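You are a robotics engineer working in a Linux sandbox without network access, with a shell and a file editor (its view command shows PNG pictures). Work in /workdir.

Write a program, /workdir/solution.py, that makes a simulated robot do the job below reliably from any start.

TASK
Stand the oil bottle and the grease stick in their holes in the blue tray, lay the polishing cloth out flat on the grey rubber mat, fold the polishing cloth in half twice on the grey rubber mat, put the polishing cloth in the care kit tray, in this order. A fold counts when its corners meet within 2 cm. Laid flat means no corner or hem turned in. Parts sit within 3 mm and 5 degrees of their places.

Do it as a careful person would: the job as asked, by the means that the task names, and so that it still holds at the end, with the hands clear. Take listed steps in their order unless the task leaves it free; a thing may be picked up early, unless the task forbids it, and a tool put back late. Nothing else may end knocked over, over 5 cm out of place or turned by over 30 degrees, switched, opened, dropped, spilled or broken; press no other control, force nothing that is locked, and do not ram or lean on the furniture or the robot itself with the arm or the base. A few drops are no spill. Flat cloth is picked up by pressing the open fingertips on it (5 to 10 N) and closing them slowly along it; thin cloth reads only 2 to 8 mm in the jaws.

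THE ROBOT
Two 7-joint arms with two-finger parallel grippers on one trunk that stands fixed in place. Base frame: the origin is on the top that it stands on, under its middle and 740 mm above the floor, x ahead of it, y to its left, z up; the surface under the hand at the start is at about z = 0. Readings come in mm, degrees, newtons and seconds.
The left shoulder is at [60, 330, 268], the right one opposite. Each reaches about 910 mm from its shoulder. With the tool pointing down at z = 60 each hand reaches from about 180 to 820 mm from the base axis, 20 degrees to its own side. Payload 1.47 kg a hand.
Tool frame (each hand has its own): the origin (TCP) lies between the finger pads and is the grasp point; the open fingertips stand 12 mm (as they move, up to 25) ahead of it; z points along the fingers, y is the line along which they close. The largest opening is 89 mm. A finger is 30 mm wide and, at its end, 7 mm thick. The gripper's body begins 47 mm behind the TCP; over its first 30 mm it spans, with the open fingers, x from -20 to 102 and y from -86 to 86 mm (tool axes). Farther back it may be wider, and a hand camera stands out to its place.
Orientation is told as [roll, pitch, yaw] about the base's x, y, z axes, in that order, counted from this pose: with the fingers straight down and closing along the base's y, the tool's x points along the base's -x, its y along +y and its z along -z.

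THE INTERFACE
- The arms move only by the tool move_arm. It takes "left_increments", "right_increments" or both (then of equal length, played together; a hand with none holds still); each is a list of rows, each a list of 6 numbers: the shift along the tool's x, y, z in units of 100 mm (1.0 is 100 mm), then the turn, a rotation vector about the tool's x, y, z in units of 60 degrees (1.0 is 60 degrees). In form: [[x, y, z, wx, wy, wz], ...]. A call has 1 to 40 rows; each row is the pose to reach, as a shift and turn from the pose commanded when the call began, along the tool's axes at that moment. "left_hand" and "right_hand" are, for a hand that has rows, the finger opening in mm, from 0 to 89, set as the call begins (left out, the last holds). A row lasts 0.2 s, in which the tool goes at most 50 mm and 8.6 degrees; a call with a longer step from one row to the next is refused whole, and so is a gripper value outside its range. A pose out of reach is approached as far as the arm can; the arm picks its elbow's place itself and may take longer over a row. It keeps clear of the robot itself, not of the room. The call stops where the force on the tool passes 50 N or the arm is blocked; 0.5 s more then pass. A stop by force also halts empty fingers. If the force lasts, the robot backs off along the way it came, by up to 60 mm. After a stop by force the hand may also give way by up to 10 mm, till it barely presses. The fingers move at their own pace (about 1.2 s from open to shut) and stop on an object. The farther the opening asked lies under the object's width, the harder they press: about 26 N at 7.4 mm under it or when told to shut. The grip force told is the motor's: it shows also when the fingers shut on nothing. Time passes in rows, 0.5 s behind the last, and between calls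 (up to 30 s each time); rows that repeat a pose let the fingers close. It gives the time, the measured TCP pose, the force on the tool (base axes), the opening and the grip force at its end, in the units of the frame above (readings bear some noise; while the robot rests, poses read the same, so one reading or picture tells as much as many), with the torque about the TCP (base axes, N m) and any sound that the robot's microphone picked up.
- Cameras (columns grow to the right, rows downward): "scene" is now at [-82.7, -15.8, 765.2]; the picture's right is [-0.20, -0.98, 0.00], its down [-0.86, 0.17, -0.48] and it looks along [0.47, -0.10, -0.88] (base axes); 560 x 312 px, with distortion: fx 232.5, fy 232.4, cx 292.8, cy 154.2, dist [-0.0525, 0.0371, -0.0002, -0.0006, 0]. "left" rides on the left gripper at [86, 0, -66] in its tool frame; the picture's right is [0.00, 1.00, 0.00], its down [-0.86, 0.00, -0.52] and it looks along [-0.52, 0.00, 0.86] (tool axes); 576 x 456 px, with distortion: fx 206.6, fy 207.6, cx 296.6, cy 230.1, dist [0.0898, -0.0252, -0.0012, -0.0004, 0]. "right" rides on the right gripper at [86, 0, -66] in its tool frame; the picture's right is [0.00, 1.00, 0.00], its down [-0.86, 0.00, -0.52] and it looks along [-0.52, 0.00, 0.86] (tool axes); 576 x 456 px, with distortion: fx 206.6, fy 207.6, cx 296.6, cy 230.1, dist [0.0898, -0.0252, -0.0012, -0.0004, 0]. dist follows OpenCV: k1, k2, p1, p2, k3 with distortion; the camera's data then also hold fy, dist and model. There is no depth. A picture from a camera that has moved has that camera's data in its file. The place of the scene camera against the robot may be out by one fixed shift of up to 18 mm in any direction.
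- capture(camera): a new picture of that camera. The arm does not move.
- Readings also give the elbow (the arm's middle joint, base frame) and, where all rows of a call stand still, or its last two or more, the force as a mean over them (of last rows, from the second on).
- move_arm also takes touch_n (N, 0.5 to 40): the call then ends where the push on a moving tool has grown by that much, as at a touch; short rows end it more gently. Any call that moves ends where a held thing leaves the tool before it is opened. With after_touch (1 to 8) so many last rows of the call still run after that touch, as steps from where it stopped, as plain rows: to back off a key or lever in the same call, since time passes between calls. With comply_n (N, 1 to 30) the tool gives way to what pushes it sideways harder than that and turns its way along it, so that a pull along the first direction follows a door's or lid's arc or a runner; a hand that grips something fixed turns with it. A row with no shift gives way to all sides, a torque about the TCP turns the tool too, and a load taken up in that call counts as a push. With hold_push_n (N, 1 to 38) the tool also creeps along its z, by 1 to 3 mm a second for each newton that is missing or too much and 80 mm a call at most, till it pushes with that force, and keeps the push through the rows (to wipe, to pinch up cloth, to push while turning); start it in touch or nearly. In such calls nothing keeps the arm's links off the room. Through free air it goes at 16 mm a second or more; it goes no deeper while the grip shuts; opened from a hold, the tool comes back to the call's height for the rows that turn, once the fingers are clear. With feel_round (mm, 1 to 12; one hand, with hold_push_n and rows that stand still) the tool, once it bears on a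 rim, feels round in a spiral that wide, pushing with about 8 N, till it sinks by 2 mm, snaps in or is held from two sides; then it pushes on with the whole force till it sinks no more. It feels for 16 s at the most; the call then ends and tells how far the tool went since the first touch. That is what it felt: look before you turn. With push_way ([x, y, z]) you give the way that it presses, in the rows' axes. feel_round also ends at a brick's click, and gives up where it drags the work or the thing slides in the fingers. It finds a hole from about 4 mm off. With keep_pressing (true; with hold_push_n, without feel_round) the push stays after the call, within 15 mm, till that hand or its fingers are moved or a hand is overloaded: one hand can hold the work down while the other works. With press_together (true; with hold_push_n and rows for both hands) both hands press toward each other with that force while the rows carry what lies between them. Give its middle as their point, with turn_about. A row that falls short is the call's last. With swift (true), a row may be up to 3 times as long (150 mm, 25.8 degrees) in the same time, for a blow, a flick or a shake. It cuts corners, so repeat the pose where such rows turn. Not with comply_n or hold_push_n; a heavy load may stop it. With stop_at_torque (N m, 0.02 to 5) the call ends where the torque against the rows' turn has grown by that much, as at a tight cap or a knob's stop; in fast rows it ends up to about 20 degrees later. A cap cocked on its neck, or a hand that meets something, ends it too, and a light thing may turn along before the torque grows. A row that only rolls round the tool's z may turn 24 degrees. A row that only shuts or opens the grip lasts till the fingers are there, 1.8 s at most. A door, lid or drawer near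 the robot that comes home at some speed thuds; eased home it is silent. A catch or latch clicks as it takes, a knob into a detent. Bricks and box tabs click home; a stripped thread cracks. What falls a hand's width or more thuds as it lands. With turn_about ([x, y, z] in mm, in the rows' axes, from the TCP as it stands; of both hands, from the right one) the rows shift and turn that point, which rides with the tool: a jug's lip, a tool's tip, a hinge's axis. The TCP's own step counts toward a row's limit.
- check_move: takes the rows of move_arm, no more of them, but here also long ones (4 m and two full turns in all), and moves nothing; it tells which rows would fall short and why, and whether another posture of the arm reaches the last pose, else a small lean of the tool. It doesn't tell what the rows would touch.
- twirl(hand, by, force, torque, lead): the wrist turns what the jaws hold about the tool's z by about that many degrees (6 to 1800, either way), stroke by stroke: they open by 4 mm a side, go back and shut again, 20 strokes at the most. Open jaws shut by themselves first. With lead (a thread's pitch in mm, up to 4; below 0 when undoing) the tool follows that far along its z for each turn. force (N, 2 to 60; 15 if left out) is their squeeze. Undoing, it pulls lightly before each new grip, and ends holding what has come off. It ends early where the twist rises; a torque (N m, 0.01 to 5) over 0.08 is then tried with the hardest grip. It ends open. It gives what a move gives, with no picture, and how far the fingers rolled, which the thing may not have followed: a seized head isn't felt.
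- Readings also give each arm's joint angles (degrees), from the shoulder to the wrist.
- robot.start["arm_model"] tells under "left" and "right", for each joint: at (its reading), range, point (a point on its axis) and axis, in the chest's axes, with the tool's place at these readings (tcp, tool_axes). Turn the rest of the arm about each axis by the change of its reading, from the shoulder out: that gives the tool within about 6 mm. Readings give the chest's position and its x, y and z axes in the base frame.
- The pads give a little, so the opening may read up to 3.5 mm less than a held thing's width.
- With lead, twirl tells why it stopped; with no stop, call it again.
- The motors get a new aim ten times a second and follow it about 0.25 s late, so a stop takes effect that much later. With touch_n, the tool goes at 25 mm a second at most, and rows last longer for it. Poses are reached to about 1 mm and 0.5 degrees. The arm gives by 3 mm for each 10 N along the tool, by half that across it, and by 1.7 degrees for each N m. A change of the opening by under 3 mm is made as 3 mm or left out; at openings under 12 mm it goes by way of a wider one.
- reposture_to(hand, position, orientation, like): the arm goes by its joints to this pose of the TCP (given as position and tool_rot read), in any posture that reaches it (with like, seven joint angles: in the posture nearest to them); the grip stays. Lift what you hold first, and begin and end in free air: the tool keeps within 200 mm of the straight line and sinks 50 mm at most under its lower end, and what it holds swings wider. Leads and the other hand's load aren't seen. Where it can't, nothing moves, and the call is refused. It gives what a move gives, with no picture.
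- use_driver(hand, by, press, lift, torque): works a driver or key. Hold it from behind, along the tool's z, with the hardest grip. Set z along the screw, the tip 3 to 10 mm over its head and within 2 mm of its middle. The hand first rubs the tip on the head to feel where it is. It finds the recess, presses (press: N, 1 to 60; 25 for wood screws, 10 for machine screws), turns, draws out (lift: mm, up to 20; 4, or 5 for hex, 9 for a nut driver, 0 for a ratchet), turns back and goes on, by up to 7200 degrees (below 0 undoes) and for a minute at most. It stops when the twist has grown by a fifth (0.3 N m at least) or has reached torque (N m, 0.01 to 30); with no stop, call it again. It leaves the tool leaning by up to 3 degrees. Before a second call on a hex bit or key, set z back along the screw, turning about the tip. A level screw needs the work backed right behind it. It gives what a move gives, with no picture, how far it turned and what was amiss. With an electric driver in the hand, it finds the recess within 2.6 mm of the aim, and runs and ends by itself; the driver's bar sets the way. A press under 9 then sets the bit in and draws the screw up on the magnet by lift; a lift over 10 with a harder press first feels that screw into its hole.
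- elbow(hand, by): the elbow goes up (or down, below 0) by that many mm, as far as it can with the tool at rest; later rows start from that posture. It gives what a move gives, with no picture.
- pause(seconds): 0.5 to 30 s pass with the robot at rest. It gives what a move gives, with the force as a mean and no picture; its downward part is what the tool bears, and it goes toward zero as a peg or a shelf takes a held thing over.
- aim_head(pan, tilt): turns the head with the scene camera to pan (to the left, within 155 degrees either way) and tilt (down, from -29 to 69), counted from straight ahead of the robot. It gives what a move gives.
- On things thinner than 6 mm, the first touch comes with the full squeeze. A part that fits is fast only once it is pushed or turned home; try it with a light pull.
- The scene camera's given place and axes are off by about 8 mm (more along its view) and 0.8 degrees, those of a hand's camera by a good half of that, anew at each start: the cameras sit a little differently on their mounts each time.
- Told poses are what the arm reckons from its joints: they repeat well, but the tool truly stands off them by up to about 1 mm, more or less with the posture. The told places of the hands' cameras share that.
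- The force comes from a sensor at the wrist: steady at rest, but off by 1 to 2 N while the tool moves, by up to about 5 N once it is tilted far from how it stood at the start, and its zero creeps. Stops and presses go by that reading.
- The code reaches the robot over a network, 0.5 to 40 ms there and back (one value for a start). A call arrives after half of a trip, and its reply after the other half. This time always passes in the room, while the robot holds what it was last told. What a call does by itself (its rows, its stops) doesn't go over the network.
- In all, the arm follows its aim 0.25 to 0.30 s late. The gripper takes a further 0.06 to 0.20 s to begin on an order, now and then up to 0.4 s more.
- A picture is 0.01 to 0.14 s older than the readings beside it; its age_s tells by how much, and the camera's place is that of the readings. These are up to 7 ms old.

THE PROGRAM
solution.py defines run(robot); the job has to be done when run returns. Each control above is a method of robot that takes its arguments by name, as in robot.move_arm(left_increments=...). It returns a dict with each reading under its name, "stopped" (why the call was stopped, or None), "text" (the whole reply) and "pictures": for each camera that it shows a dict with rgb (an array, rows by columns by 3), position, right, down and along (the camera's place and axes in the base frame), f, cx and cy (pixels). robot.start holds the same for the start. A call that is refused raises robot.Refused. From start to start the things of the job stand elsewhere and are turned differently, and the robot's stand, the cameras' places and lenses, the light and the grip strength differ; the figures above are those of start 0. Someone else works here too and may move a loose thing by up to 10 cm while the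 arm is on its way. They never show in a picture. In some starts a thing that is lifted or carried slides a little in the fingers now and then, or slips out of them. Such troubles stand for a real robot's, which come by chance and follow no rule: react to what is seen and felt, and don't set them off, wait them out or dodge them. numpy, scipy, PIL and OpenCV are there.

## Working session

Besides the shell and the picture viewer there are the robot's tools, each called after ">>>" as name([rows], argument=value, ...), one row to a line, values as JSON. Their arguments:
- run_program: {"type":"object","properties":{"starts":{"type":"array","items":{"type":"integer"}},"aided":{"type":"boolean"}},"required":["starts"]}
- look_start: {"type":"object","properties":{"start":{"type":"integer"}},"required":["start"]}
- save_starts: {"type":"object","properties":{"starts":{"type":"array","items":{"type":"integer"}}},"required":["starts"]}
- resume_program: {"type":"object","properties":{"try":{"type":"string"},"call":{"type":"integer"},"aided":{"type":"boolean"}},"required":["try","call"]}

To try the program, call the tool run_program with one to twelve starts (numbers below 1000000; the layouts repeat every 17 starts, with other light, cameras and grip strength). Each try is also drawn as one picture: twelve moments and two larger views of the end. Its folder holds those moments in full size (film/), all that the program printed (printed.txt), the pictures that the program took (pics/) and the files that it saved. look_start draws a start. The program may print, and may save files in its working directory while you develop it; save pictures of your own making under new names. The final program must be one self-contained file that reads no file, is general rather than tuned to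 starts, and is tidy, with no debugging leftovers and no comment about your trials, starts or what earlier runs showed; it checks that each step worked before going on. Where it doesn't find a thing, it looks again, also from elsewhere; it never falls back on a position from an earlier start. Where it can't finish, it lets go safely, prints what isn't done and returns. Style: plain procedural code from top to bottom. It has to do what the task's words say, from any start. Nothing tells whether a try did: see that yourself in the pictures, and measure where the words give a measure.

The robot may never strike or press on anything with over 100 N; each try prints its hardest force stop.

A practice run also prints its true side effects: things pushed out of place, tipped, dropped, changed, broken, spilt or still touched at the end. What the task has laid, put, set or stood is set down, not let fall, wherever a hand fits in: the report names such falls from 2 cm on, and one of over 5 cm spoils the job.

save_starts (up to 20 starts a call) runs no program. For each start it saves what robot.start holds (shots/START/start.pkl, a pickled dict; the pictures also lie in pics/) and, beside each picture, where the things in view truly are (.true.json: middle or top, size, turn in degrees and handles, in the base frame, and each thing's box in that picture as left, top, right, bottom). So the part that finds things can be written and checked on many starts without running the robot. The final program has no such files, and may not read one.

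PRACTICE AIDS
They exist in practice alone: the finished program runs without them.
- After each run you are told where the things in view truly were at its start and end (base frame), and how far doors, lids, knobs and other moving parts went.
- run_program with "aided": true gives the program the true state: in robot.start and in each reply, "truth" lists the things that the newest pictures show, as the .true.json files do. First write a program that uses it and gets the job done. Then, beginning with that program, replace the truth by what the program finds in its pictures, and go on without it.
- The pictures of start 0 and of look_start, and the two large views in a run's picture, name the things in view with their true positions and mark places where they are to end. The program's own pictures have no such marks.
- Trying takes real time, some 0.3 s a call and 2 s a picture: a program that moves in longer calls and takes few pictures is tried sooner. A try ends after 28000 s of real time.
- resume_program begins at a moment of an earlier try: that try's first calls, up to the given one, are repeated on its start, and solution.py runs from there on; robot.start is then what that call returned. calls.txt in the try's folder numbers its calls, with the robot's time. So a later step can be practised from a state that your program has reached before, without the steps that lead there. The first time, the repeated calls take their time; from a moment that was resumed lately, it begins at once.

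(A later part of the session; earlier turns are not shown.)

```bash
cd /workdir; cat src/p0_head.py
```

```text
"""Stow the oil bottle and the grease stick, then flatten, fold and stow the polishing cloth.

Lengths are in mm and angles in degrees, in the robot's base frame. A step that
finds it has not worked raises RuntimeError; its caller lets go, looks again and
starts over from what it sees.
"""
import itertools

import cv2
import numpy as np
from scipy.ndimage import gaussian_filter1d, map_coordinates, maximum_filter1d
from scipy.optimize import least_squares, minimize
from scipy.spatial.transform import Rotation

HANDS = ("left", "right")
OTHER = {"left": "right", "right": "left"}
SIDE = {"left": 1, "right": -1}
UP = np.array([0.0, 0.0, 1.0])
TOOL_DOWN = np.diag([-1.0, 1.0, -1.0])
TIP = 25.0                      # shut fingertips ahead of the TCP
CLEAR = 150.0                   # TCP height that clears everything on the table
HOVER = 82.0                    # how far above its grasp a hand clears a part
LOW, OVER_TRAY = 14.0, 46.0     # a carried part's foot above the table, and above the tray
APART = 225.0                   # hands this far apart cannot meet, however they are turned
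GRIPPER = np.array([(x, y, z) for x in (-15, 15) for half, z in ((35, 22), (45, -10), (70, -47)) for y in (-half, half)]
                   + [(x, y, -47) for x in (45, 75, 102) for y in (-30, 0, 30)])

MAT_SIZE, MAT_Z = (410.0, 370.0), 3.0
TRAY_SIZE, TRAY_Z, TRAY_FLOOR = (234.0, 294.0), 30.0, 4.0
STRIP_Z, HOLE_FLOOR, STRIP_OFFSET, HOLE_OFFSET, BAY_OFFSET = 27.0, 6.0, 115.0, 68.5, 30.0
BAY, CLOTH = 224.0, 330.0

LAYER = 1.3
PUSH = 9                        # N, of the fingertips on cloth

# Stances of the fingers at an edge of the cloth: how far inside it the inner one stands, and their gap.
# On the folded cloth it first draws the top layer back, as the bottom layer will lag when it is dragged.
PINCH = [(42, gap) for gap in (54, 38, 25, 14, 0)]
PINCH_FOLDED = [(36, 54), (44, 54), (44, 38), (44, 25), (44, 14), (44, 0)]
SMOOTH = [(64, gap) for gap in (40, 52, 64, 74)]
RIDGE_GAPS = (46, 35, 24, 12, 0)

# Ways of the fingertips, as distance toward the cloth's body and height above the mat.
# They end a little above it, where a pinched edge has room to spring open.
DRAG = [(430, 440), (380, 330), (30, 50), (0, 30)]
TRAIL = [(310, 310), (280, 270), (20, 42), (0, 26)]
LAYS = [[(lead, 322), (lead - 50, 283), (20, 50), (0, 24)] for lead in (370, 342, 300)]
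FOLD_LAY = [(235, 175), (190, 150), (150, 118), (45, 45), (0, 24)]
INTO_BAY = [(215, 56), (150, 56), (70, 46), (20, 32), (0, 22)]

# By the layers that a fold takes: the half turns that the hands may have, and the rolls with which they may lay it down.
FLIPS = {1: (0, 180), 2: (0,)}
ROLLS = {1: (0,), 2: (28, 20, 12)}

# Outlines are rings (height from, radius from, height to, radius to, colour). The
# first of the colours is the one to search for, and lies about the key height.
PARTS = {
    "oil bottle": {
        "width": 32, "height": 94, "hole": 17.4, "colours": ("red", "yellow", "white"), "key height": 75,
        "outline": [(0, 15.8, 26.5, 15.8, "white"), (26.5, 15.8, 52, 15.8, "yellow"), (52, 15.8, 57, 15, "white"),
                    (57, 15, 65.5, 9, "white"), (65.5, 8.5, 76.7, 8.5, "red"), (76.7, 3.4, 94, 1.6, "red")]},
    "grease stick": {
        "width": 22, "height": 64, "hole": 12.2, "colours": ("sky", "black"), "key height": 24,
        "outline": [(1.5, 10, 52.4, 10.3, "sky"), (52.4, 10.6, 64, 10.6, "black")]},
}

G = {}                          # the robot, its last reading and what has been found


# ---------------------------------------------------------------- geometry

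def way(angle):
    return np.array([np.cos(np.radians(angle)), np.sin(np.radians(angle))])


def bearing(v):
    return np.degrees(np.arctan2(v[1], v[0]))


def wrap(angle):
    return (angle + 180) % 360 - 180


def length(v):
    return np.linalg.norm(v, axis=-1)


def unit(v):
    return v / np.maximum(length(v), 1e-9)[..., None]


def at(xy, z):
    xy = np.asarray(xy, float)[..., :2]
    return np.concatenate([xy, np.broadcast_to(z, xy.shape[:-1])[..., None]], -1)


def local(points, middle, angle):
    """Points of the table in the axes of something that lies at middle, turned by angle."""
    return (np.asarray(points)[..., :2] - middle) @ np.c_[way(angle), way(angle + 90)]


def beyond_mat(points):
    """How far points lie outside the mat; below zero inside it."""
    return (np.abs(local(points, *G["mat"])) - np.divide(MAT_SIZE, 2)).max(-1)


def beyond_tray(points):
    return (np.abs(local(points, *G["tray"])) - np.divide(TRAY_SIZE[::-1], 2)).max(-1)


def turn(vector):
    return Rotation.from_rotvec(np.radians(vector)).as_matrix()


def leaning(direction, angle):
    """The turn that swings downward fingers toward a level direction."""
    return turn(angle * np.array([direction[1], -direction[0], 0.0]))


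def tool(yaw):
    return turn(yaw * UP) @ TOOL_DOWN


# ---------------------------------------------------------------- reach

def azimuth(hand, p):
    return bearing(p[:2] - G["shoulder"][hand][:2])


def wrist_turn(hand, p, yaw):
    """Where the last joint stands in its travel, 0 to 360; it cannot pass those ends."""
    return SIDE[hand] * (yaw - azimuth(hand, p)) % 360


def overreach(hand, p, R, margin=0):
    """By how much the wrist would be too far from the shoulder or too near to it."""
    out = p - G["shoulder"][hand]
    wrist = out - 247 * R[:, 2] - 76 * unit(out - (out @ R[:, 2]) * R[:, 2])
    return max(length(wrist) - 635 + margin, 168 + margin - wrist[:2] @ unit(out[:2]), 0)


def lean_needed(hand, tip):
    """The least lean, outward or (below zero) inward, with which the fingertips reach tip."""
    out = tip - G["shoulder"][hand]
    angles = np.array(sorted(np.arange(-46, 47, 2.0), key=abs))
    s, c = np.sin(np.radians(angles)), np.cos(np.radians(angles))
    radius = length(out[:2]) - (247 + TIP) * s - 76 * c
    height = out[2] + (247 + TIP) * c - 76 * s
    miss = np.maximum(np.maximum(np.hypot(radius, height) - 622, 172 - radius), 0)
    return angles[np.argmin(miss)], miss.min()


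def tip_pose(hand, tip, yaw):
    """The pose with the fingertips at tip, upright where the arm allows."""
    R = leaning(way(azimuth(hand, tip)), lean_needed(hand, tip)[0]) @ tool(yaw)
    return tip - TIP * R[:, 2], R


def nearness(hand, tip):
    """By how much the fingertips are too near the robot's own body or the stowed parts."""
    cost = max(150 - length(tip[:2] - G["shoulder"][hand][:2]), 0) * (tip[2] < 200)
    cost += max(260 - length(tip[:2] - G["shoulder"][OTHER[hand]][:2]), 0)
    cost += max(170 - length(tip[:2]), 0)
    return cost + sum(max(120 - length(tip[:2] - place), 0) for place in G["stowed"].values()) * (tip[2] < 110) / 2


def strain(hand, tip):
    """How awkward a place is for a hand: its lean, and its nearness to what it must not touch."""
    lean, miss = lean_needed(hand, tip)
    return abs(lean) + 3 * miss + nearness(hand, tip)


def yaw_cost(hand, tips, yaws):
    """How badly a run of poses suits the last joint, or swings the camera into something."""
    angles = np.unwrap([wrist_turn(hand, p, yaw) for p, yaw in zip(tips, yaws)], period=360)
    cost = 10 * max(14 - angles.min(), angles.max() - 346, 0) + np.abs(angles - 170).max() / 40
    for tip, yaw in zip(tips, yaws):
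        camera = tip[:2] - 95 * way(yaw)
        cost += max(110 - length(camera), 0)
        cost += sum(max(130 - length(camera - G["shoulder"][h][:2]), 0) for h in HANDS)
        cost += sum(max(85 - length(camera - place), 0) for place in G["stowed"].values()) * (tip[2] < 70)
        if OTHER[hand] in G["holding"]:
            cost += max(170 - length(camera - pose_of(OTHER[hand])[0][:2]), 0)
    return cost


def best_yaw(hand, tips, yaws):
    """The fingers look alike after half a turn: give the first yaw in its better version."""
    return yaws[0] + min((0, 180), key=lambda k: yaw_cost(hand, tips, np.add(yaws, k)))


# ---------------------------------------------------------------- motion

def reading(hand, name):
    return G["reading"][hand + "_" + name]


def pose_of(hand):
    R = Rotation.from_euler("xyz", reading(hand, "tool_rot"), degrees=True).as_matrix()
    return np.array(reading(hand, "position"), float), R @ TOOL_DOWN


def shifted(hand, by):
    p, R = pose_of(hand)
    return p + by, R


def yaw_and_lean(hand, p, R):
    axis = np.cross(-UP, R[:, 2])
    lean = unit(axis) * np.degrees(np.arctan2(length(axis), -R[2, 2]))
    turned = wrist_turn(hand, p, bearing(-(turn(lean).T @ R)[:, 0]))
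    if np.allclose(p, pose_of(hand)[0]) and np.allclose(R, pose_of(hand)[1]):
        joint = reading(hand, "joint angles")[6] + 180
        turned = joint + wrap(turned - joint)
    return azimuth(hand, p) + SIDE[hand] * turned, lean


def between(hand, start, end, count, arc):
    """Poses from start to end, straight or in an arc about the shoulder, within the last joint's travel."""
    (p0, _), (p1, _) = start, end
    (yaw0, lean0), (yaw1, lean1) = yaw_and_lean(hand, *start), yaw_and_lean(hand, *end)
    centre = G["shoulder"][hand][:2]
    poses = []
    for t in np.arange(1, count + 1) / count:
        p = p0 + t * (p1 - p0)
        if arc:
            radius = (1 - t) * length(p0[:2] - centre) + t * length(p1[:2] - centre)
            p = at(centre + radius * way((1 - t) * azimuth(hand, p0) + t * azimuth(hand, p1)), p[2])
        poses.append((p, turn(lean0 + t * (lean1 - lean0)) @ tool(yaw0 + t * (yaw1 - yaw0))))
    return poses


def increment(start, end):
    (p0, R0), (p1, R1) = start, end
    return np.r_[R0.T @ (p1 - p0) / 100, np.degrees(Rotation.from_matrix(R0.T @ R1).as_rotvec()) / 60]


def rows_needed(hand, start, end, step, arc):
    poses = [start] + between(hand, start, end, 12, arc)
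    steps = np.array([increment(a, b) for a, b in zip(poses, poses[1:])])
    return max(1, int(np.ceil(12 * max(100 * length(steps[:, :3]).max() / step, 60 * length(steps[:, 3:]).max() / 8))))


def play(paths, grip=None, starts=None, **options):
    """Run one call's worth of poses for each hand, counted from its start or else from where it is."""
    for hand, poses in paths.items():
        options[hand + "_increments"] = [increment(starts[hand] if starts else pose_of(hand), pose).tolist() for pose in poses]
        if grip is not None:
            options[hand + "_hand"] = float(grip)
    try:
        G["reading"] = G["robot"].move_arm(**options)
    except G["robot"].Refused as refusal:
        raise RuntimeError("a move was refused: %s" % refusal)
    return G["reading"]["stopped"]


def move(goals, step=45, grip=None, rest=0, arc=False, exact=True, **options):
    """Take the hands, in step, through their lists of poses. True if a touch ended the move."""
    goals = {hand: list(poses) for hand, poses in goals.items()}
    for _ in range(12):
        paths, stage = {hand: [] for hand in goals}, []
        starts = {hand: pose_of(hand) for hand in goals}
        for k, ends in enumerate(zip(*goals.values())):
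            ends = dict(zip(goals, ends))
            count = max(rows_needed(hand, starts[hand], ends[hand], step, arc) for hand in goals)
            for hand in goals:
                paths[hand] += between(hand, starts[hand], ends[hand], count, arc)
            starts = ends
            stage += [k] * count
        paths = {hand: (poses + poses[-1:] * rest)[:40] for hand, poses in paths.items()}
        stopped = play(paths, grip, **options)
        grip, done = None, 40
        if stopped and "left the tool" in stopped:
            # Cloth that settles in the jaws is told in the same words as a loss.
            check_hold()
            done = int(stopped.split("row ")[1].split()[0]) - 1
        elif stopped and "touch_n" in options:
            return True
        elif stopped:
            raise RuntimeError("the arm was stopped: " + stopped)
        elif exact:
            for hand, poses in paths.items():
                miss = increment(pose_of(hand), poses[-1])
                if 100 * length(miss[:3]) > 12 or 60 * length(miss[3:]) > 6:
                    raise RuntimeError("the %s hand fell short of its aim" % hand)
        if done >= len(stage):
            check_hold()
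            return False
        goals = {hand: poses[stage[done]:] for hand, poses in goals.items()}
    raise RuntimeError("a move kept being stopped")


def in_reach(goals):
    """Whether the hands can go through their lists of poses, in step, from where they are."""
    rows = {}
    for hand, poses in goals.items():
        legs = [between(hand, *leg, 3, k == 0) for k, leg in enumerate(itertools.pairwise([pose_of(hand), *poses]))]
        rows[hand + "_increments"] = [increment(pose_of(hand), pose).tolist() for leg in legs for pose in leg]
    try:
        return "short" not in G["robot"].check_move(**rows)["text"]
    except G["robot"].Refused:
        return False


def check_hold():
    for hand, least in G["holding"].items():
        if reading(hand, "finger_gap") < least:
            raise RuntimeError("the %s hand lost its hold" % hand)


def stay(hands, rows=1, grip=None, **options):
    return play({hand: [pose_of(hand)] * rows for hand in hands}, grip, **options)


def release(hands, gap):
    for hand in hands:
        G["holding"].pop(hand, None)
    stay(hands, 3, gap)


def parked(hand):
    """Off to the hand's own side, with its wrist turned much as it is."""
    angle = SIDE[hand] * 25
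    turned = np.clip(reading(hand, "joint angles")[6] + 180, 60, 300)
    return at(G["shoulder"][hand][:2] + 380 * way(angle), 300), tool(angle + SIDE[hand] * turned)


def travel(goals, **options):
    """Take empty hands to their poses over everything on the table; an idle hand makes room."""
    idle = [hand for hand in HANDS if hand not in goals and hand not in G["holding"]]
    travel_together({hand: parked(hand) for hand in idle if length(pose_of(hand)[0] - parked(hand)[0]) > 30}, grip=89)
    travel_together(goals, **options)


def travel_together(goals, **options):
    routes = {}
    for hand, (p1, R1) in goals.items():
        p0, R0 = pose_of(hand)
        floor = CLEAR if length(increment((p0, R0), (at(p1, p0[2]), R1))) > 0.7 else 0
        if p0[2] < max(floor, 80) - 10:
            move({hand: [(at(p0, max(floor, 80)), R0)]})
        routes[hand] = [(at(p1, max(p1[2], floor)), R1), (p1, R1)]
    if routes:
        move(routes, arc=True, **options)


def let_go():
    """Set down whatever is still in the fingers, open them and draw the hands up."""
    holding = [hand for hand in G["holding"] if reading(hand, "finger_gap") >= G["holding"][hand]]
    G["holding"].clear()

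    def to_height(hands, z, **options):
        if hands:
            move({hand: [(at(pose_of(hand)[0], z), pose_of(hand)[1])] for hand in hands}, exact=False, **options)

    def open_and_leave(hand):
        if pose_of(hand)[0][2] < CLEAR:
            stay([hand], 3, max(50, reading(hand, "finger_gap")))
            to_height([hand], CLEAR)

    steps = [lambda: to_height([hand for hand in holding if pose_of(hand)[0][2] > 130], 130),
             lambda: to_height([hand for hand in holding if pose_of(hand)[0][2] > 60], 45, step=5, touch_n=4),
             *(lambda hand=hand: open_and_leave(hand) for hand in HANDS)]
    for step in steps:
        try:
            step()
        except RuntimeError as trouble:
            print("While letting go:", trouble)
```

```bash
cd /workdir; cat src/p1_sight.py
```

```text
# ---------------------------------------------------------------- pictures

def camera_frame(picture, mount):
    axes = picture["told_axes"]
    return picture["told_place"] + axes @ mount[:3], axes @ turn(mount[3:])


def prepared(shot, camera):
    """A picture with its camera's mount and colour cast corrected."""
    picture = dict(shot, camera=camera, told_place=np.array(shot["position"], float),
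                   told_axes=np.c_[shot["right"], shot["down"], shot["along"]])
    picture["place"], picture["axes"] = camera_frame(picture, G["mount"][camera])
    picture["rgb"] = shot["rgb"].astype(np.float32) * G["gain"][camera].astype(np.float32)
    k1, k2, _, _, k3 = shot["dist"]
    r2 = np.arange(1, 6, 0.05)
    picture["widest"] = r2[np.argmax(np.r_[1 + 3 * k1 * r2 + 5 * k2 * r2 ** 2 + 7 * k3 * r2 ** 3, 0][1:] < 0.2)]
    return picture


def capture(camera):
    return prepared(G["robot"].capture(camera=camera)["pictures"][camera], camera)


def project(picture, points):
    x, y, z = np.moveaxis((points - picture["place"]) @ picture["axes"], -1, 0)
    x, y = x / np.maximum(z, 1e-3), y / np.maximum(z, 1e-3)
    k1, k2, p1, p2, k3 = picture["dist"]
    seen = x * x + y * y < picture["widest"]
    r2 = np.minimum(x * x + y * y, picture["widest"])
    radial = 1 + r2 * (k1 + r2 * (k2 + r2 * k3))
    column = picture["f"] * (x * radial + 2 * p1 * x * y + p2 * (r2 + 2 * x * x)) + picture["cx"]
    row = picture["fy"] * (y * radial + p1 * (r2 + 2 * y * y) + 2 * p2 * x * y) + picture["cy"]
    return np.where(seen, [row, column], -1e4)


def ramp(value, low, high):
    return np.clip((value - low) / (high - low), 0, 1)


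def layer(picture, name):
    """How much each pixel has of a colour, 0 to 1, or its plain brightness."""
    if name not in picture:
        r, g, b = np.moveaxis(cv2.GaussianBlur(picture["rgb"], (0, 0), 0.6), -1, 0)
        total = r + g + b + 30
        plain = ramp((np.maximum(np.maximum(r, g), b) - np.minimum(np.minimum(r, g), b)) / total, 0.11, 0.07)
        picture.update(
            seen=np.ones_like(r), light=(r + g + b) / 3, redness=r,
            green=ramp((g - r) / total, 0.07, 0.12) * ramp((b - g) / total, 0.06, 0.03),
            grey=plain * ramp(g, 65, 85) * ramp(g, 215, 185),
            white=plain * ramp(g, 80, 120),
            black=ramp(g - r, 22, 12) * ramp(b - r, 25, 15) * ramp(np.maximum(r, g), 115, 85),
            red=ramp((r - g) / total, 0.12, 0.34),
            yellow=ramp((g - b) / total, 0.06, 0.19) * ramp((r - g) / total, 0.24, 0.17) * ramp(r - g, -12, 2),
            blue=ramp((b - r) / total, 0.25, 0.33) * ramp((g - r) / total, 0.10, 0.15) * ramp(b - g, 5, 20),
            sky=ramp((b - g) / total, 0.02, 0.06) * ramp(b, 55, 90)
            * ramp((b - r) / total, 0.06, 0.10) * ramp((b - r) / total, 0.33, 0.26))
    return picture[name]


def colour(picture, name, points):
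    return map_coordinates(layer(picture, name), project(picture, points), order=1)


def grid(middle, half, cell):
    steps = np.arange(-half, half + cell / 2, cell)
    return np.stack(np.meshgrid(middle[0] + steps, middle[1] + steps, indexing="ij"), -1)


def look_down(hand, target, height, turned=None):
    """Take a picture with the hand's camera from above a place."""
    if turned is None:
        now = yaw_and_lean(hand, *pose_of(hand))[0]
        turned = np.clip(wrist_turn(hand, target, now), 30, 330)
        turned = min(turned + np.arange(-180, 181, 30), key=lambda t: abs(t - turned) / 30 + 99 * (not 30 <= t <= 330)
                     + view_cost(hand, target, height, azimuth(hand, target) + SIDE[hand] * t))
    yaw = azimuth(hand, target) + SIDE[hand] * turned
    travel({hand: tip_pose(hand, view_tip(target, height, yaw), yaw)}, grip=89, exact=False)
    return capture(hand)


def view_tip(target, height, yaw):
    return at(target[:2] + (70 - 0.4 * height) * way(yaw), height)


def view_cost(hand, target, height, yaw):
    tip = view_tip(target, height, yaw)
    hindrance = sum(max(260 - length(tip[:2] - 50 * way(yaw) - pose_of(h)[0][:2]), 0) for h in G["holding"])
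    return strain(hand, tip) / 3 + yaw_cost(hand, [tip], [yaw]) + hindrance / 5


def survey():
    travel({})
    G["survey"] = capture("scene")
    return G["survey"]


def search_pictures(hands, first=None):
    """Pictures for a search: where the thing was last, from the head, then from all over the table."""
    if first is not None:
        yield look_down(min(hands, key=lambda hand: strain(hand, at(first, 280))), first, 280)
    yield survey()
    for angle, hand in itertools.product((-10, -45, 30), hands):
        yield look_down(hand, G["shoulder"][hand][:2] + 400 * way(SIDE[hand] * angle), 300)
    yield look_down("left", G["shoulder"]["left"][:2] + 620 * way(-5), 280)


def best_rectangle(picture, middle, half, z, size, bands, cell, angles):
    """The rectangle that best shows each colour in its band, which is counted outward from the edge."""
    ground = grid(middle, half, cell)
    maps = [colour(picture, name, at(ground, z)).astype(np.float32) for name, _, _ in bands]
    stamp = grid((0, 0), cell * np.ceil((length(size) / 2 + 30) / cell), cell)
    best = (-1, None, None)
    for angle in angles:
        outside = (np.abs(local(stamp, (0, 0), angle)) - np.divide(size, 2)).max(-1)
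        score = 0
        for image, (_, inner, outer) in zip(maps, bands):
            band = ramp(outside, inner - cell / 2, inner + cell / 2) * ramp(outside, outer + cell / 2, outer - cell / 2)
            score += cv2.filter2D(image, -1, np.float32(band / band.sum()), borderType=cv2.BORDER_CONSTANT)
        if score.max() / len(bands) > best[0]:
            best = (score.max() / len(bands), ground.reshape(-1, 2)[score.argmax()], float(angle))
    return best


# ---------------------------------------------------------------- the mat, and the cameras' mounts

def rough_mat(picture, middle, half):
    bands = [("grey", -400, -6), ("grey", -22, -6), ("green", 4, 16)]
    return best_rectangle(picture, middle, half, MAT_Z, MAT_SIZE, bands, 5, range(0, 180, 2))


def mat_edges(picture, middle, angle):
    """Sight lines, in camera axes, to points on the mat's edges, and the side each belongs to."""
    across = np.arange(-18, 18.1, 0.25)
    points, sides = [], []
    for side in range(4):
        out, along = way(angle + 90 * side), way(angle + 90 * side + 90)
        for s in np.linspace(-0.46, 0.46, 40) * MAT_SIZE[1 - side % 2]:
            line = at(middle + s * along + np.outer(MAT_SIZE[side % 2] / 2 + across, out), MAT_Z)
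            pixels = project(picture, line).T
            pixel = np.clip(36 / max(length(pixels[-1] - pixels[0]), 1e-3) / 0.25, 2, 14)
            slope = gaussian_filter1d(colour(picture, "redness", line), 0.7 * pixel, order=1)
            k = int(np.argmin(slope))
            inside, outside = k - int(3 * pixel), k + int(3 * pixel)
            if inside < 0 or outside >= len(line) or colour(picture, "seen", line).min() < 1:
                continue
            if colour(picture, "grey", line[[inside]]) > 0.8 and colour(picture, "green", line[[outside]]) > 0.8:
                points.append(line[k])
                sides.append(side)
    return unit((np.reshape(points, (-1, 3)) - picture["place"]) @ picture["axes"]), np.array(sides, int)


def fit_mat(pictures, middle, angle):
    """Fit the mat's place and the cameras' mounts together to the edges in several pictures."""
    cameras = sorted({picture["camera"] for picture in pictures})

    def mount(x, camera):
        return x[3 + 6 * cameras.index(camera):][:6]

    def misses(x):
        out = [mount(x, camera) / np.repeat([25, 1.5] if camera == "scene" else [6, 0.7], 3) for camera in cameras]
        for picture, (rays, sides) in zip(pictures, edges):
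            place, axes = camera_frame(picture, mount(x, picture["camera"]))
            rays = rays @ axes.T
            distance = (MAT_Z - place[2]) / rays[:, 2]
            hit = place[:2] + distance[:, None] * rays[:, :2]
            off = ((hit - x[:2]) * way(x[2] + 90 * sides).T).sum(1) - np.take(MAT_SIZE, sides % 2) / 2
            out.append(off * -rays[:, 2] * picture["f"] / distance / 0.5)
        return np.concatenate(out)

    x = np.r_[middle, angle, np.concatenate([G["mount"][camera] for camera in cameras])]
    for _ in range(3):
        for picture in pictures:
            picture["place"], picture["axes"] = camera_frame(picture, mount(x, picture["camera"]))
        edges = [mat_edges(picture, x[:2], x[2]) for picture in pictures]
        x = least_squares(misses, x, loss="soft_l1").x
    if sum(len(sides) for _, sides in edges) < 50 * len(cameras) or np.median(np.abs(misses(x))) > 1:
        raise RuntimeError("the mat's edges were not seen well")
    G["mount"].update({camera: mount(x, camera) for camera in cameras})
    G["mat"] = (x[:2], x[2])


def balance(picture, middle):
    """Take the mat's grey as the camera's measure of colour."""
    spots = at(grid(middle, 150, 15).reshape(-1, 2), MAT_Z)
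    pixels = project(picture, spots[colour(picture, "grey", spots) > 0.8]).round().astype(int)
    if pixels.shape[1] > 20:
        G["gain"][picture["camera"]] *= np.array([130, 135, 140]) / np.median(picture["rgb"][tuple(pixels)], 0)


def find_mat():
    for first in search_pictures(HANDS):
        score, first_middle, angle = rough_mat(first, (400, 100), 650)
        if score > 0.62:
            break
    else:
        raise RuntimeError("the mat was not found")
    pictures, middle = [], first_middle
    for hand in ("right", "left"):
        pictures.append(look_down(hand, middle, 310, 130))
        _, middle, angle = rough_mat(pictures[-1], middle, 330)
        balance(pictures[-1], middle)
        corners = [middle + a * 150 * way(angle) + b * 130 * way(angle + 90) for a in (-1, 1) for b in (-1, 1)]
        corners.sort(key=lambda corner: abs(length(corner - G["shoulder"][hand][:2]) - 460))
        pictures += [look_down(hand, corners[0], 210, 40), look_down(hand, corners[1], 130, 220)]
    if first["camera"] == "scene":
        balance(first, first_middle)
        G["mount"]["scene"][:3] += first["told_axes"].T @ at(middle - first_middle, 0)
        pictures.append(first)
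    fit_mat(pictures, middle, angle)


# ---------------------------------------------------------------- the tray

def fit_hole(picture, near, radius, reach):
    """The best round rim of this radius near a place, dark inside: its contrast and its middle."""
    spokes = way(np.arange(0, 360, 7.5)).T
    for half, cell in ((reach, 1.5), (1.5, 0.25)):
        middles = grid(near, half, cell).reshape(-1, 1, 2)
        inner, outer = (colour(picture, "light", at(middles + r * spokes, STRIP_Z)) for r in (radius - 1.2, radius + 2))
        contrast = np.sqrt(np.clip((outer - inner) / (outer + 5), 0, 0.6)).mean(1)
        contrast *= colour(picture, "black", at(middles + (radius + 3) * spokes, STRIP_Z)).mean(1) > 0.6
        near = middles[contrast.argmax(), 0]
    return contrast.max(), near


def fit_tray(picture, near):
    """The tray's middle and the direction from its hole strip to its bay, or None."""
    bands = [("blue", -5, 0), ("green", 4, 14)]
    _, middle, angle = best_rectangle(picture, near, 330, TRAY_Z, TRAY_SIZE, bands, 4, range(0, 180, 3))
    score, middle, angle = best_rectangle(picture, middle, 210, TRAY_Z, TRAY_SIZE, bands, 1.5, angle + np.arange(-3, 3.1))
    strip = grid((0, 0), 20, 5).reshape(-1, 2) * (1, 5)
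    ends = [at(middle - (STRIP_OFFSET + strip[:, :1]) * way(a) + strip[:, 1:] * way(a + 90), STRIP_Z)
            for a in (angle + 90, angle - 90)]
    dark = [colour(picture, "black", end).mean() for end in ends]
    return (middle, angle + (90, -90)[np.argmax(dark)]) if score > 0.5 and max(dark) > 0.25 else None


def tell_holes(picture, middle, angle):
    """Which end of the strip has which part's hole, told by their sizes, or None."""
    def contrasts(ends):
        return [fit_hole(picture, middle - STRIP_OFFSET * way(angle) + end * HOLE_OFFSET * way(angle + 90),
                         part["hole"], 9)[0] for end, part in zip(ends, PARTS.values())]
    ends = max(((1, -1), (-1, 1)), key=lambda ends: sum(contrasts(ends)))
    return dict(zip(PARTS, ends)) if min(contrasts(ends)) > 0.3 else None


def find_tray():
    bands = [("blue", -400, -5), ("green", 8, 25)]
    for picture in search_pictures(["left"], G["tray"] and G["tray"][0]):
        score, near, _ = best_rectangle(picture, G["shoulder"]["left"][:2] + (250, 0), 620, TRAY_Z / 2, TRAY_SIZE,
                                        bands, 6, range(0, 180, 6))
        if score > 0.45:
            if picture["camera"] == "scene" or length(picture["place"][:2] - near) > 200:
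                picture = look_down("left", near, 280)
            tray = fit_tray(picture, near)
            G["hole end"] = G["hole end"] or tray and tell_holes(picture, *tray)
            if tray and G["hole end"]:
                G["tray"], G["tray picture"] = tray, picture
                G["stowed"] = {name: hole_of(name) for name in G["stowed"]}
                return
    raise RuntimeError("the tray was not found")


def hole_of(name):
    middle, angle = G["tray"]
    return middle - STRIP_OFFSET * way(angle) + G["hole end"][name] * HOLE_OFFSET * way(angle + 90)


# ---------------------------------------------------------------- finding the bottle and the stick

def ground_height(points):
    height = np.where(beyond_mat(points) < 0, MAT_Z, 0.0)
    if G["tray"]:
        on_strip = local(points, *G["tray"])[..., 0] < -STRIP_OFFSET + 30
        height = np.where(beyond_tray(points) < 0, np.where(on_strip, STRIP_Z, TRAY_FLOOR), height)
    return height


def part_match(picture, part, foot, axis, lowest=0):
    """Draw the part over the picture: how well its colours agree, and how much table shows round it."""
    across = unit(np.cross(axis, (0.1, 0.2, 1.0)))
    spokes = way(np.arange(0, 360, 15)).T @ [across, np.cross(axis, across)]
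    level = (picture["place"] - foot) @ axis
    rings = sorted((ring for ring in part["outline"] if ring[2] > lowest), key=lambda ring: -abs(ring[0] + ring[2] - 2 * level))
    hulls = project(picture, np.array([np.r_[foot + max(z0, lowest) * axis + r0 * spokes, foot + z1 * axis + r1 * spokes]
                                       for z0, r0, z1, r1, _ in rings])).transpose(1, 2, 0)
    low, high = np.floor(hulls.min((0, 1))).astype(int), np.ceil(hulls.max((0, 1))).astype(int)
    margin = 3 + (high - low).min() // 4
    if (low < -margin).any() or (high >= np.add(picture["rgb"].shape[:2], margin)).any() or (high - low).max() > 330:
        return 0, 0
    low, high = np.maximum(low - margin, 0), np.minimum(high + margin, picture["rgb"].shape[:2])
    box = np.s_[low[0]:high[0], low[1]:high[1]]
    drawing = np.zeros((*(3 * (high - low)), 3), np.uint8)
    for hull, ring in zip(hulls, rings):
        corners = np.int32(((hull - low)[:, ::-1] * 3 + 1) * 16)
        cv2.fillConvexPoly(drawing, cv2.convexHull(corners), [255 * (c == ring[4]) for c in part["colours"]], shift=4)
    drawing = cv2.GaussianBlur(cv2.resize(drawing, tuple((high - low)[::-1]), interpolation=cv2.INTER_AREA) / 255, (0, 0), 0.7)
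    whole = drawing.sum(-1)
    around = (1 - whole) / (1 - whole).sum()
    agreement = []
    for k, name in enumerate(part["colours"]):
        drawn, shown = drawing[..., k], layer(picture, name)[box]
        if name in ("white", "black"):
            # These two count outside the drawing only where the ground has little of them.
            shown = shown * np.maximum(np.minimum(2 * whole, 1), 1 - 4 * (shown * around).sum())
        slack = 0.02 * whole.sum() + 4
        agreement.append((2 * (drawn * shown).sum() + slack) / ((drawn ** 2).sum() + (shown ** 2).sum() + slack))
    table = np.maximum(layer(picture, "green")[box], layer(picture, "grey")[box])
    return np.prod(agreement) ** (1 / len(agreement)), (table * around).sum()


def part_pose(part, x):
    """A foot and an axis: of a part standing at x, y, or lying there toward a third number's bearing."""
    if len(x) == 2:
        return at(x, ground_height(x)), UP
    axis = at(way(x[2]), 0)
    return at(x[:2], ground_height(x[:2]) + part["width"] / 2) - part["key height"] * axis, axis


def climb(quality, x):
    """The best quality near a first guess, and where it is."""
    simplex = np.vstack([x, x + np.diag([3, 3, 8][:len(x)])])
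    result = minimize(lambda x: -quality(x), x, method="Nelder-Mead",
                      options=dict(initial_simplex=simplex, xatol=0.1, fatol=0.01))
    return -result.fun, result.x


def fit_upright(picture, name, foot, lowest=0):
    """An upright part whose foot is at a known height: its quality of match and its place."""
    return climb(lambda x: part_match(picture, PARTS[name], at(x, foot[2]), UP, lowest)[0], foot[:2])


def sightings(picture, name, near=(400, 50), reach=700):
    """What may be the part, standing or lying, best first: each its quality of match, foot and axis."""
    part = PARTS[name]
    spots = grid(near, reach, 3)
    reachable = (spots[..., 0] > 30) & (np.minimum(*(length(spots - G["shoulder"][hand][:2]) for hand in HANDS)) < 820)
    found = []
    for lying in (False, True):
        height = part["width"] / 2 if lying else part["key height"]
        mask = reachable & (colour(picture, part["colours"][0], at(spots, ground_height(spots) + height)) > 0.5)
        _, _, stats, middles = cv2.connectedComponentsWithStats(np.uint8(mask))
        for middle in middles[(stats[:, 4] > 8) & (stats[:, 4] < 700)]:
            spot = spots[0, 0] + 3 * middle[::-1]
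            tries = [np.r_[spot, angle] for angle in range(0, 360, 20)] if lying else [spot]
            x = max(tries, key=lambda x: part_match(picture, part, *part_pose(part, x))[0])
            agreement, table = part_match(picture, part, *part_pose(part, x))
            if agreement > 0.3 and table > 0.3:
                quality, x = climb(lambda x: part_match(picture, part, *part_pose(part, x))[0] - 0.03 * lying, x)
                found.append((quality, *part_pose(part, x)))
    return sorted(found, key=lambda sighting: -sighting[0]) + [(0, None, None)]


def nearer_hand(place):
    return min(HANDS, key=lambda hand: strain(hand, at(place, 100)) + length(place[:2] - G["shoulder"][hand][:2]) / 10)


def find_part(name):
    """A part's foot and axis. What is not seen plainly gets a closer look."""
    looked_at = []
    for picture in search_pictures(("right", "left")):
        for quality, foot, axis in sightings(picture, name)[:3]:
            if 0.45 < quality < 0.88 and all(length(foot - place) > 60 for place in looked_at):
                looked_at.append(foot)
                hand = nearer_hand(foot)
                aside = foot[:2] + 100 * way(azimuth(hand, foot) - SIDE[hand] * 30)
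                quality, foot, axis = sightings(look_down(hand, aside, 190, 150), name, foot[:2], 130)[0]
            if quality >= 0.86:
                return foot, axis
    raise RuntimeError("the %s was not found" % name)


# ---------------------------------------------------------------- the cloth's outline

def cloth_outline(picture, near, half, z=MAT_Z + 1, cell=1.0):
    """The edge of the largest yellow patch, anticlockwise, with a point to each mm."""
    ground = grid(near, half, cell)
    yellow = cv2.GaussianBlur(colour(picture, "yellow", at(ground, z)), (0, 0), 0.8) > 0.5
    contours = cv2.findContours(np.uint8(yellow), cv2.RETR_EXTERNAL, cv2.CHAIN_APPROX_NONE)[0]
    contour = max(contours, key=cv2.contourArea, default=None)
    if contour is None or cv2.contourArea(contour) * cell ** 2 < 4000:
        return None
    points = ground[0, 0] + cell * contour[:, 0, ::-1]
    points = gaussian_filter1d(points[::1 if area(points) > 0 else -1], 1.5, axis=0, mode="wrap")
    run = np.r_[0, np.cumsum(length(np.roll(points, -1, 0) - points))]
    return np.stack([np.interp(np.arange(0, run[-1]), run, np.r_[x, x[0]]) for x in points.T], 1)


def area(outline):
    x, y = outline.T
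    return (x @ np.roll(y, -1) - y @ np.roll(x, -1)) / 2


def box_of(outline):
    """The corners, anticlockwise, of the smallest rectangle round an outline."""
    box = cv2.boxPoints(cv2.minAreaRect(np.float32(outline))).astype(float)
    return box[::1 if area(box) > 0 else -1]


def inward_of(outline, reach=12):
    along = unit(np.roll(outline, -reach, 0) - np.roll(outline, reach, 0))
    return along[:, ::-1] * (-1, 1)


def bends(outline):
    """How sharply the outline turns at each point; above zero at a tip."""
    before, after = outline - np.roll(outline, 30, 0), np.roll(outline, -30, 0) - outline
    return gaussian_filter1d(wrap(bearing(after.T) - bearing(before.T)), 2, mode="wrap")


def tips_of(picture, outline):
    """The outline's tips that are in plain view, in order. A tip's fault is how unlike a flat corner it looks."""
    outside = at(outline - 7 * inward_of(outline, 4), MAT_Z)
    free = sum(colour(picture, name, outside) for name in ("green", "grey"))
    bend = bends(outline)
    tips = []
    for k in np.flatnonzero((bend > 35) & (bend == maximum_filter1d(bend, 41, mode="wrap"))):
        runs = [(k + sign * np.arange(10, 60)) % len(outline) for sign in (1, -1)]
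        if min(free[run].mean() for run in runs) > 0.5:
            (a, along_a), (b, along_b) = lines = [line_through(outline[run]) for run in runs]
            meeting = a + np.linalg.lstsq(np.c_[along_a, -along_b], b - a, rcond=None)[0][0] * along_a
            blunt = length(meeting - outline[k])
            wavy = max(np.abs(local(outline[run], p, bearing(along))[:, 1]).max() for run, (p, along) in zip(runs, lines))
            tips.append({"index": k, "place": meeting if blunt < 15 else outline[k], "inward": unit(along_a + along_b),
                         "fault": blunt + 2 * wavy + 20 * abs(along_a @ along_b)})
    return tips


def line_through(points):
    along = np.linalg.svd(points - points.mean(0), full_matrices=False)[2][0]
    return points.mean(0), along * np.sign(along @ (points[-1] - points[0]))


def tip_near(picture, guess, inward, reach):
    """The cloth's tip nearest to a guess that points much the same way, or None."""
    outline = cloth_outline(picture, guess, reach + 110)
    tips = [] if outline is None else tips_of(picture, outline)
    places = [tip["place"] for tip in tips if length(tip["place"] - guess) < reach and tip["inward"] @ inward > 0.4]
    return min(places, key=lambda place: length(place - guess), default=None)


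def look_at_cloth(hand, near, height=320):
    picture = look_down(hand, near, height)
    return picture, cloth_outline(picture, near, 420)


def find_cloth():
    """A picture from above the cloth's middle, and its outline there."""
    rough = (cloth_outline(picture, (380, 50), 650, 10, 3) for picture in search_pictures(HANDS))
    for near in itertools.chain([G["cloth"]], (None if o is None else box_of(o).mean(0) for o in rough)):
        for _ in range(0 if near is None else 3):
            picture, outline = look_at_cloth(nearer_hand(near), near)
            if outline is None:
                break
            G["cloth"] = box_of(outline).mean(0)
            if length(G["cloth"] - near) < 40:
                return picture, outline
            near = G["cloth"]
    raise RuntimeError("the cloth was not found")
```

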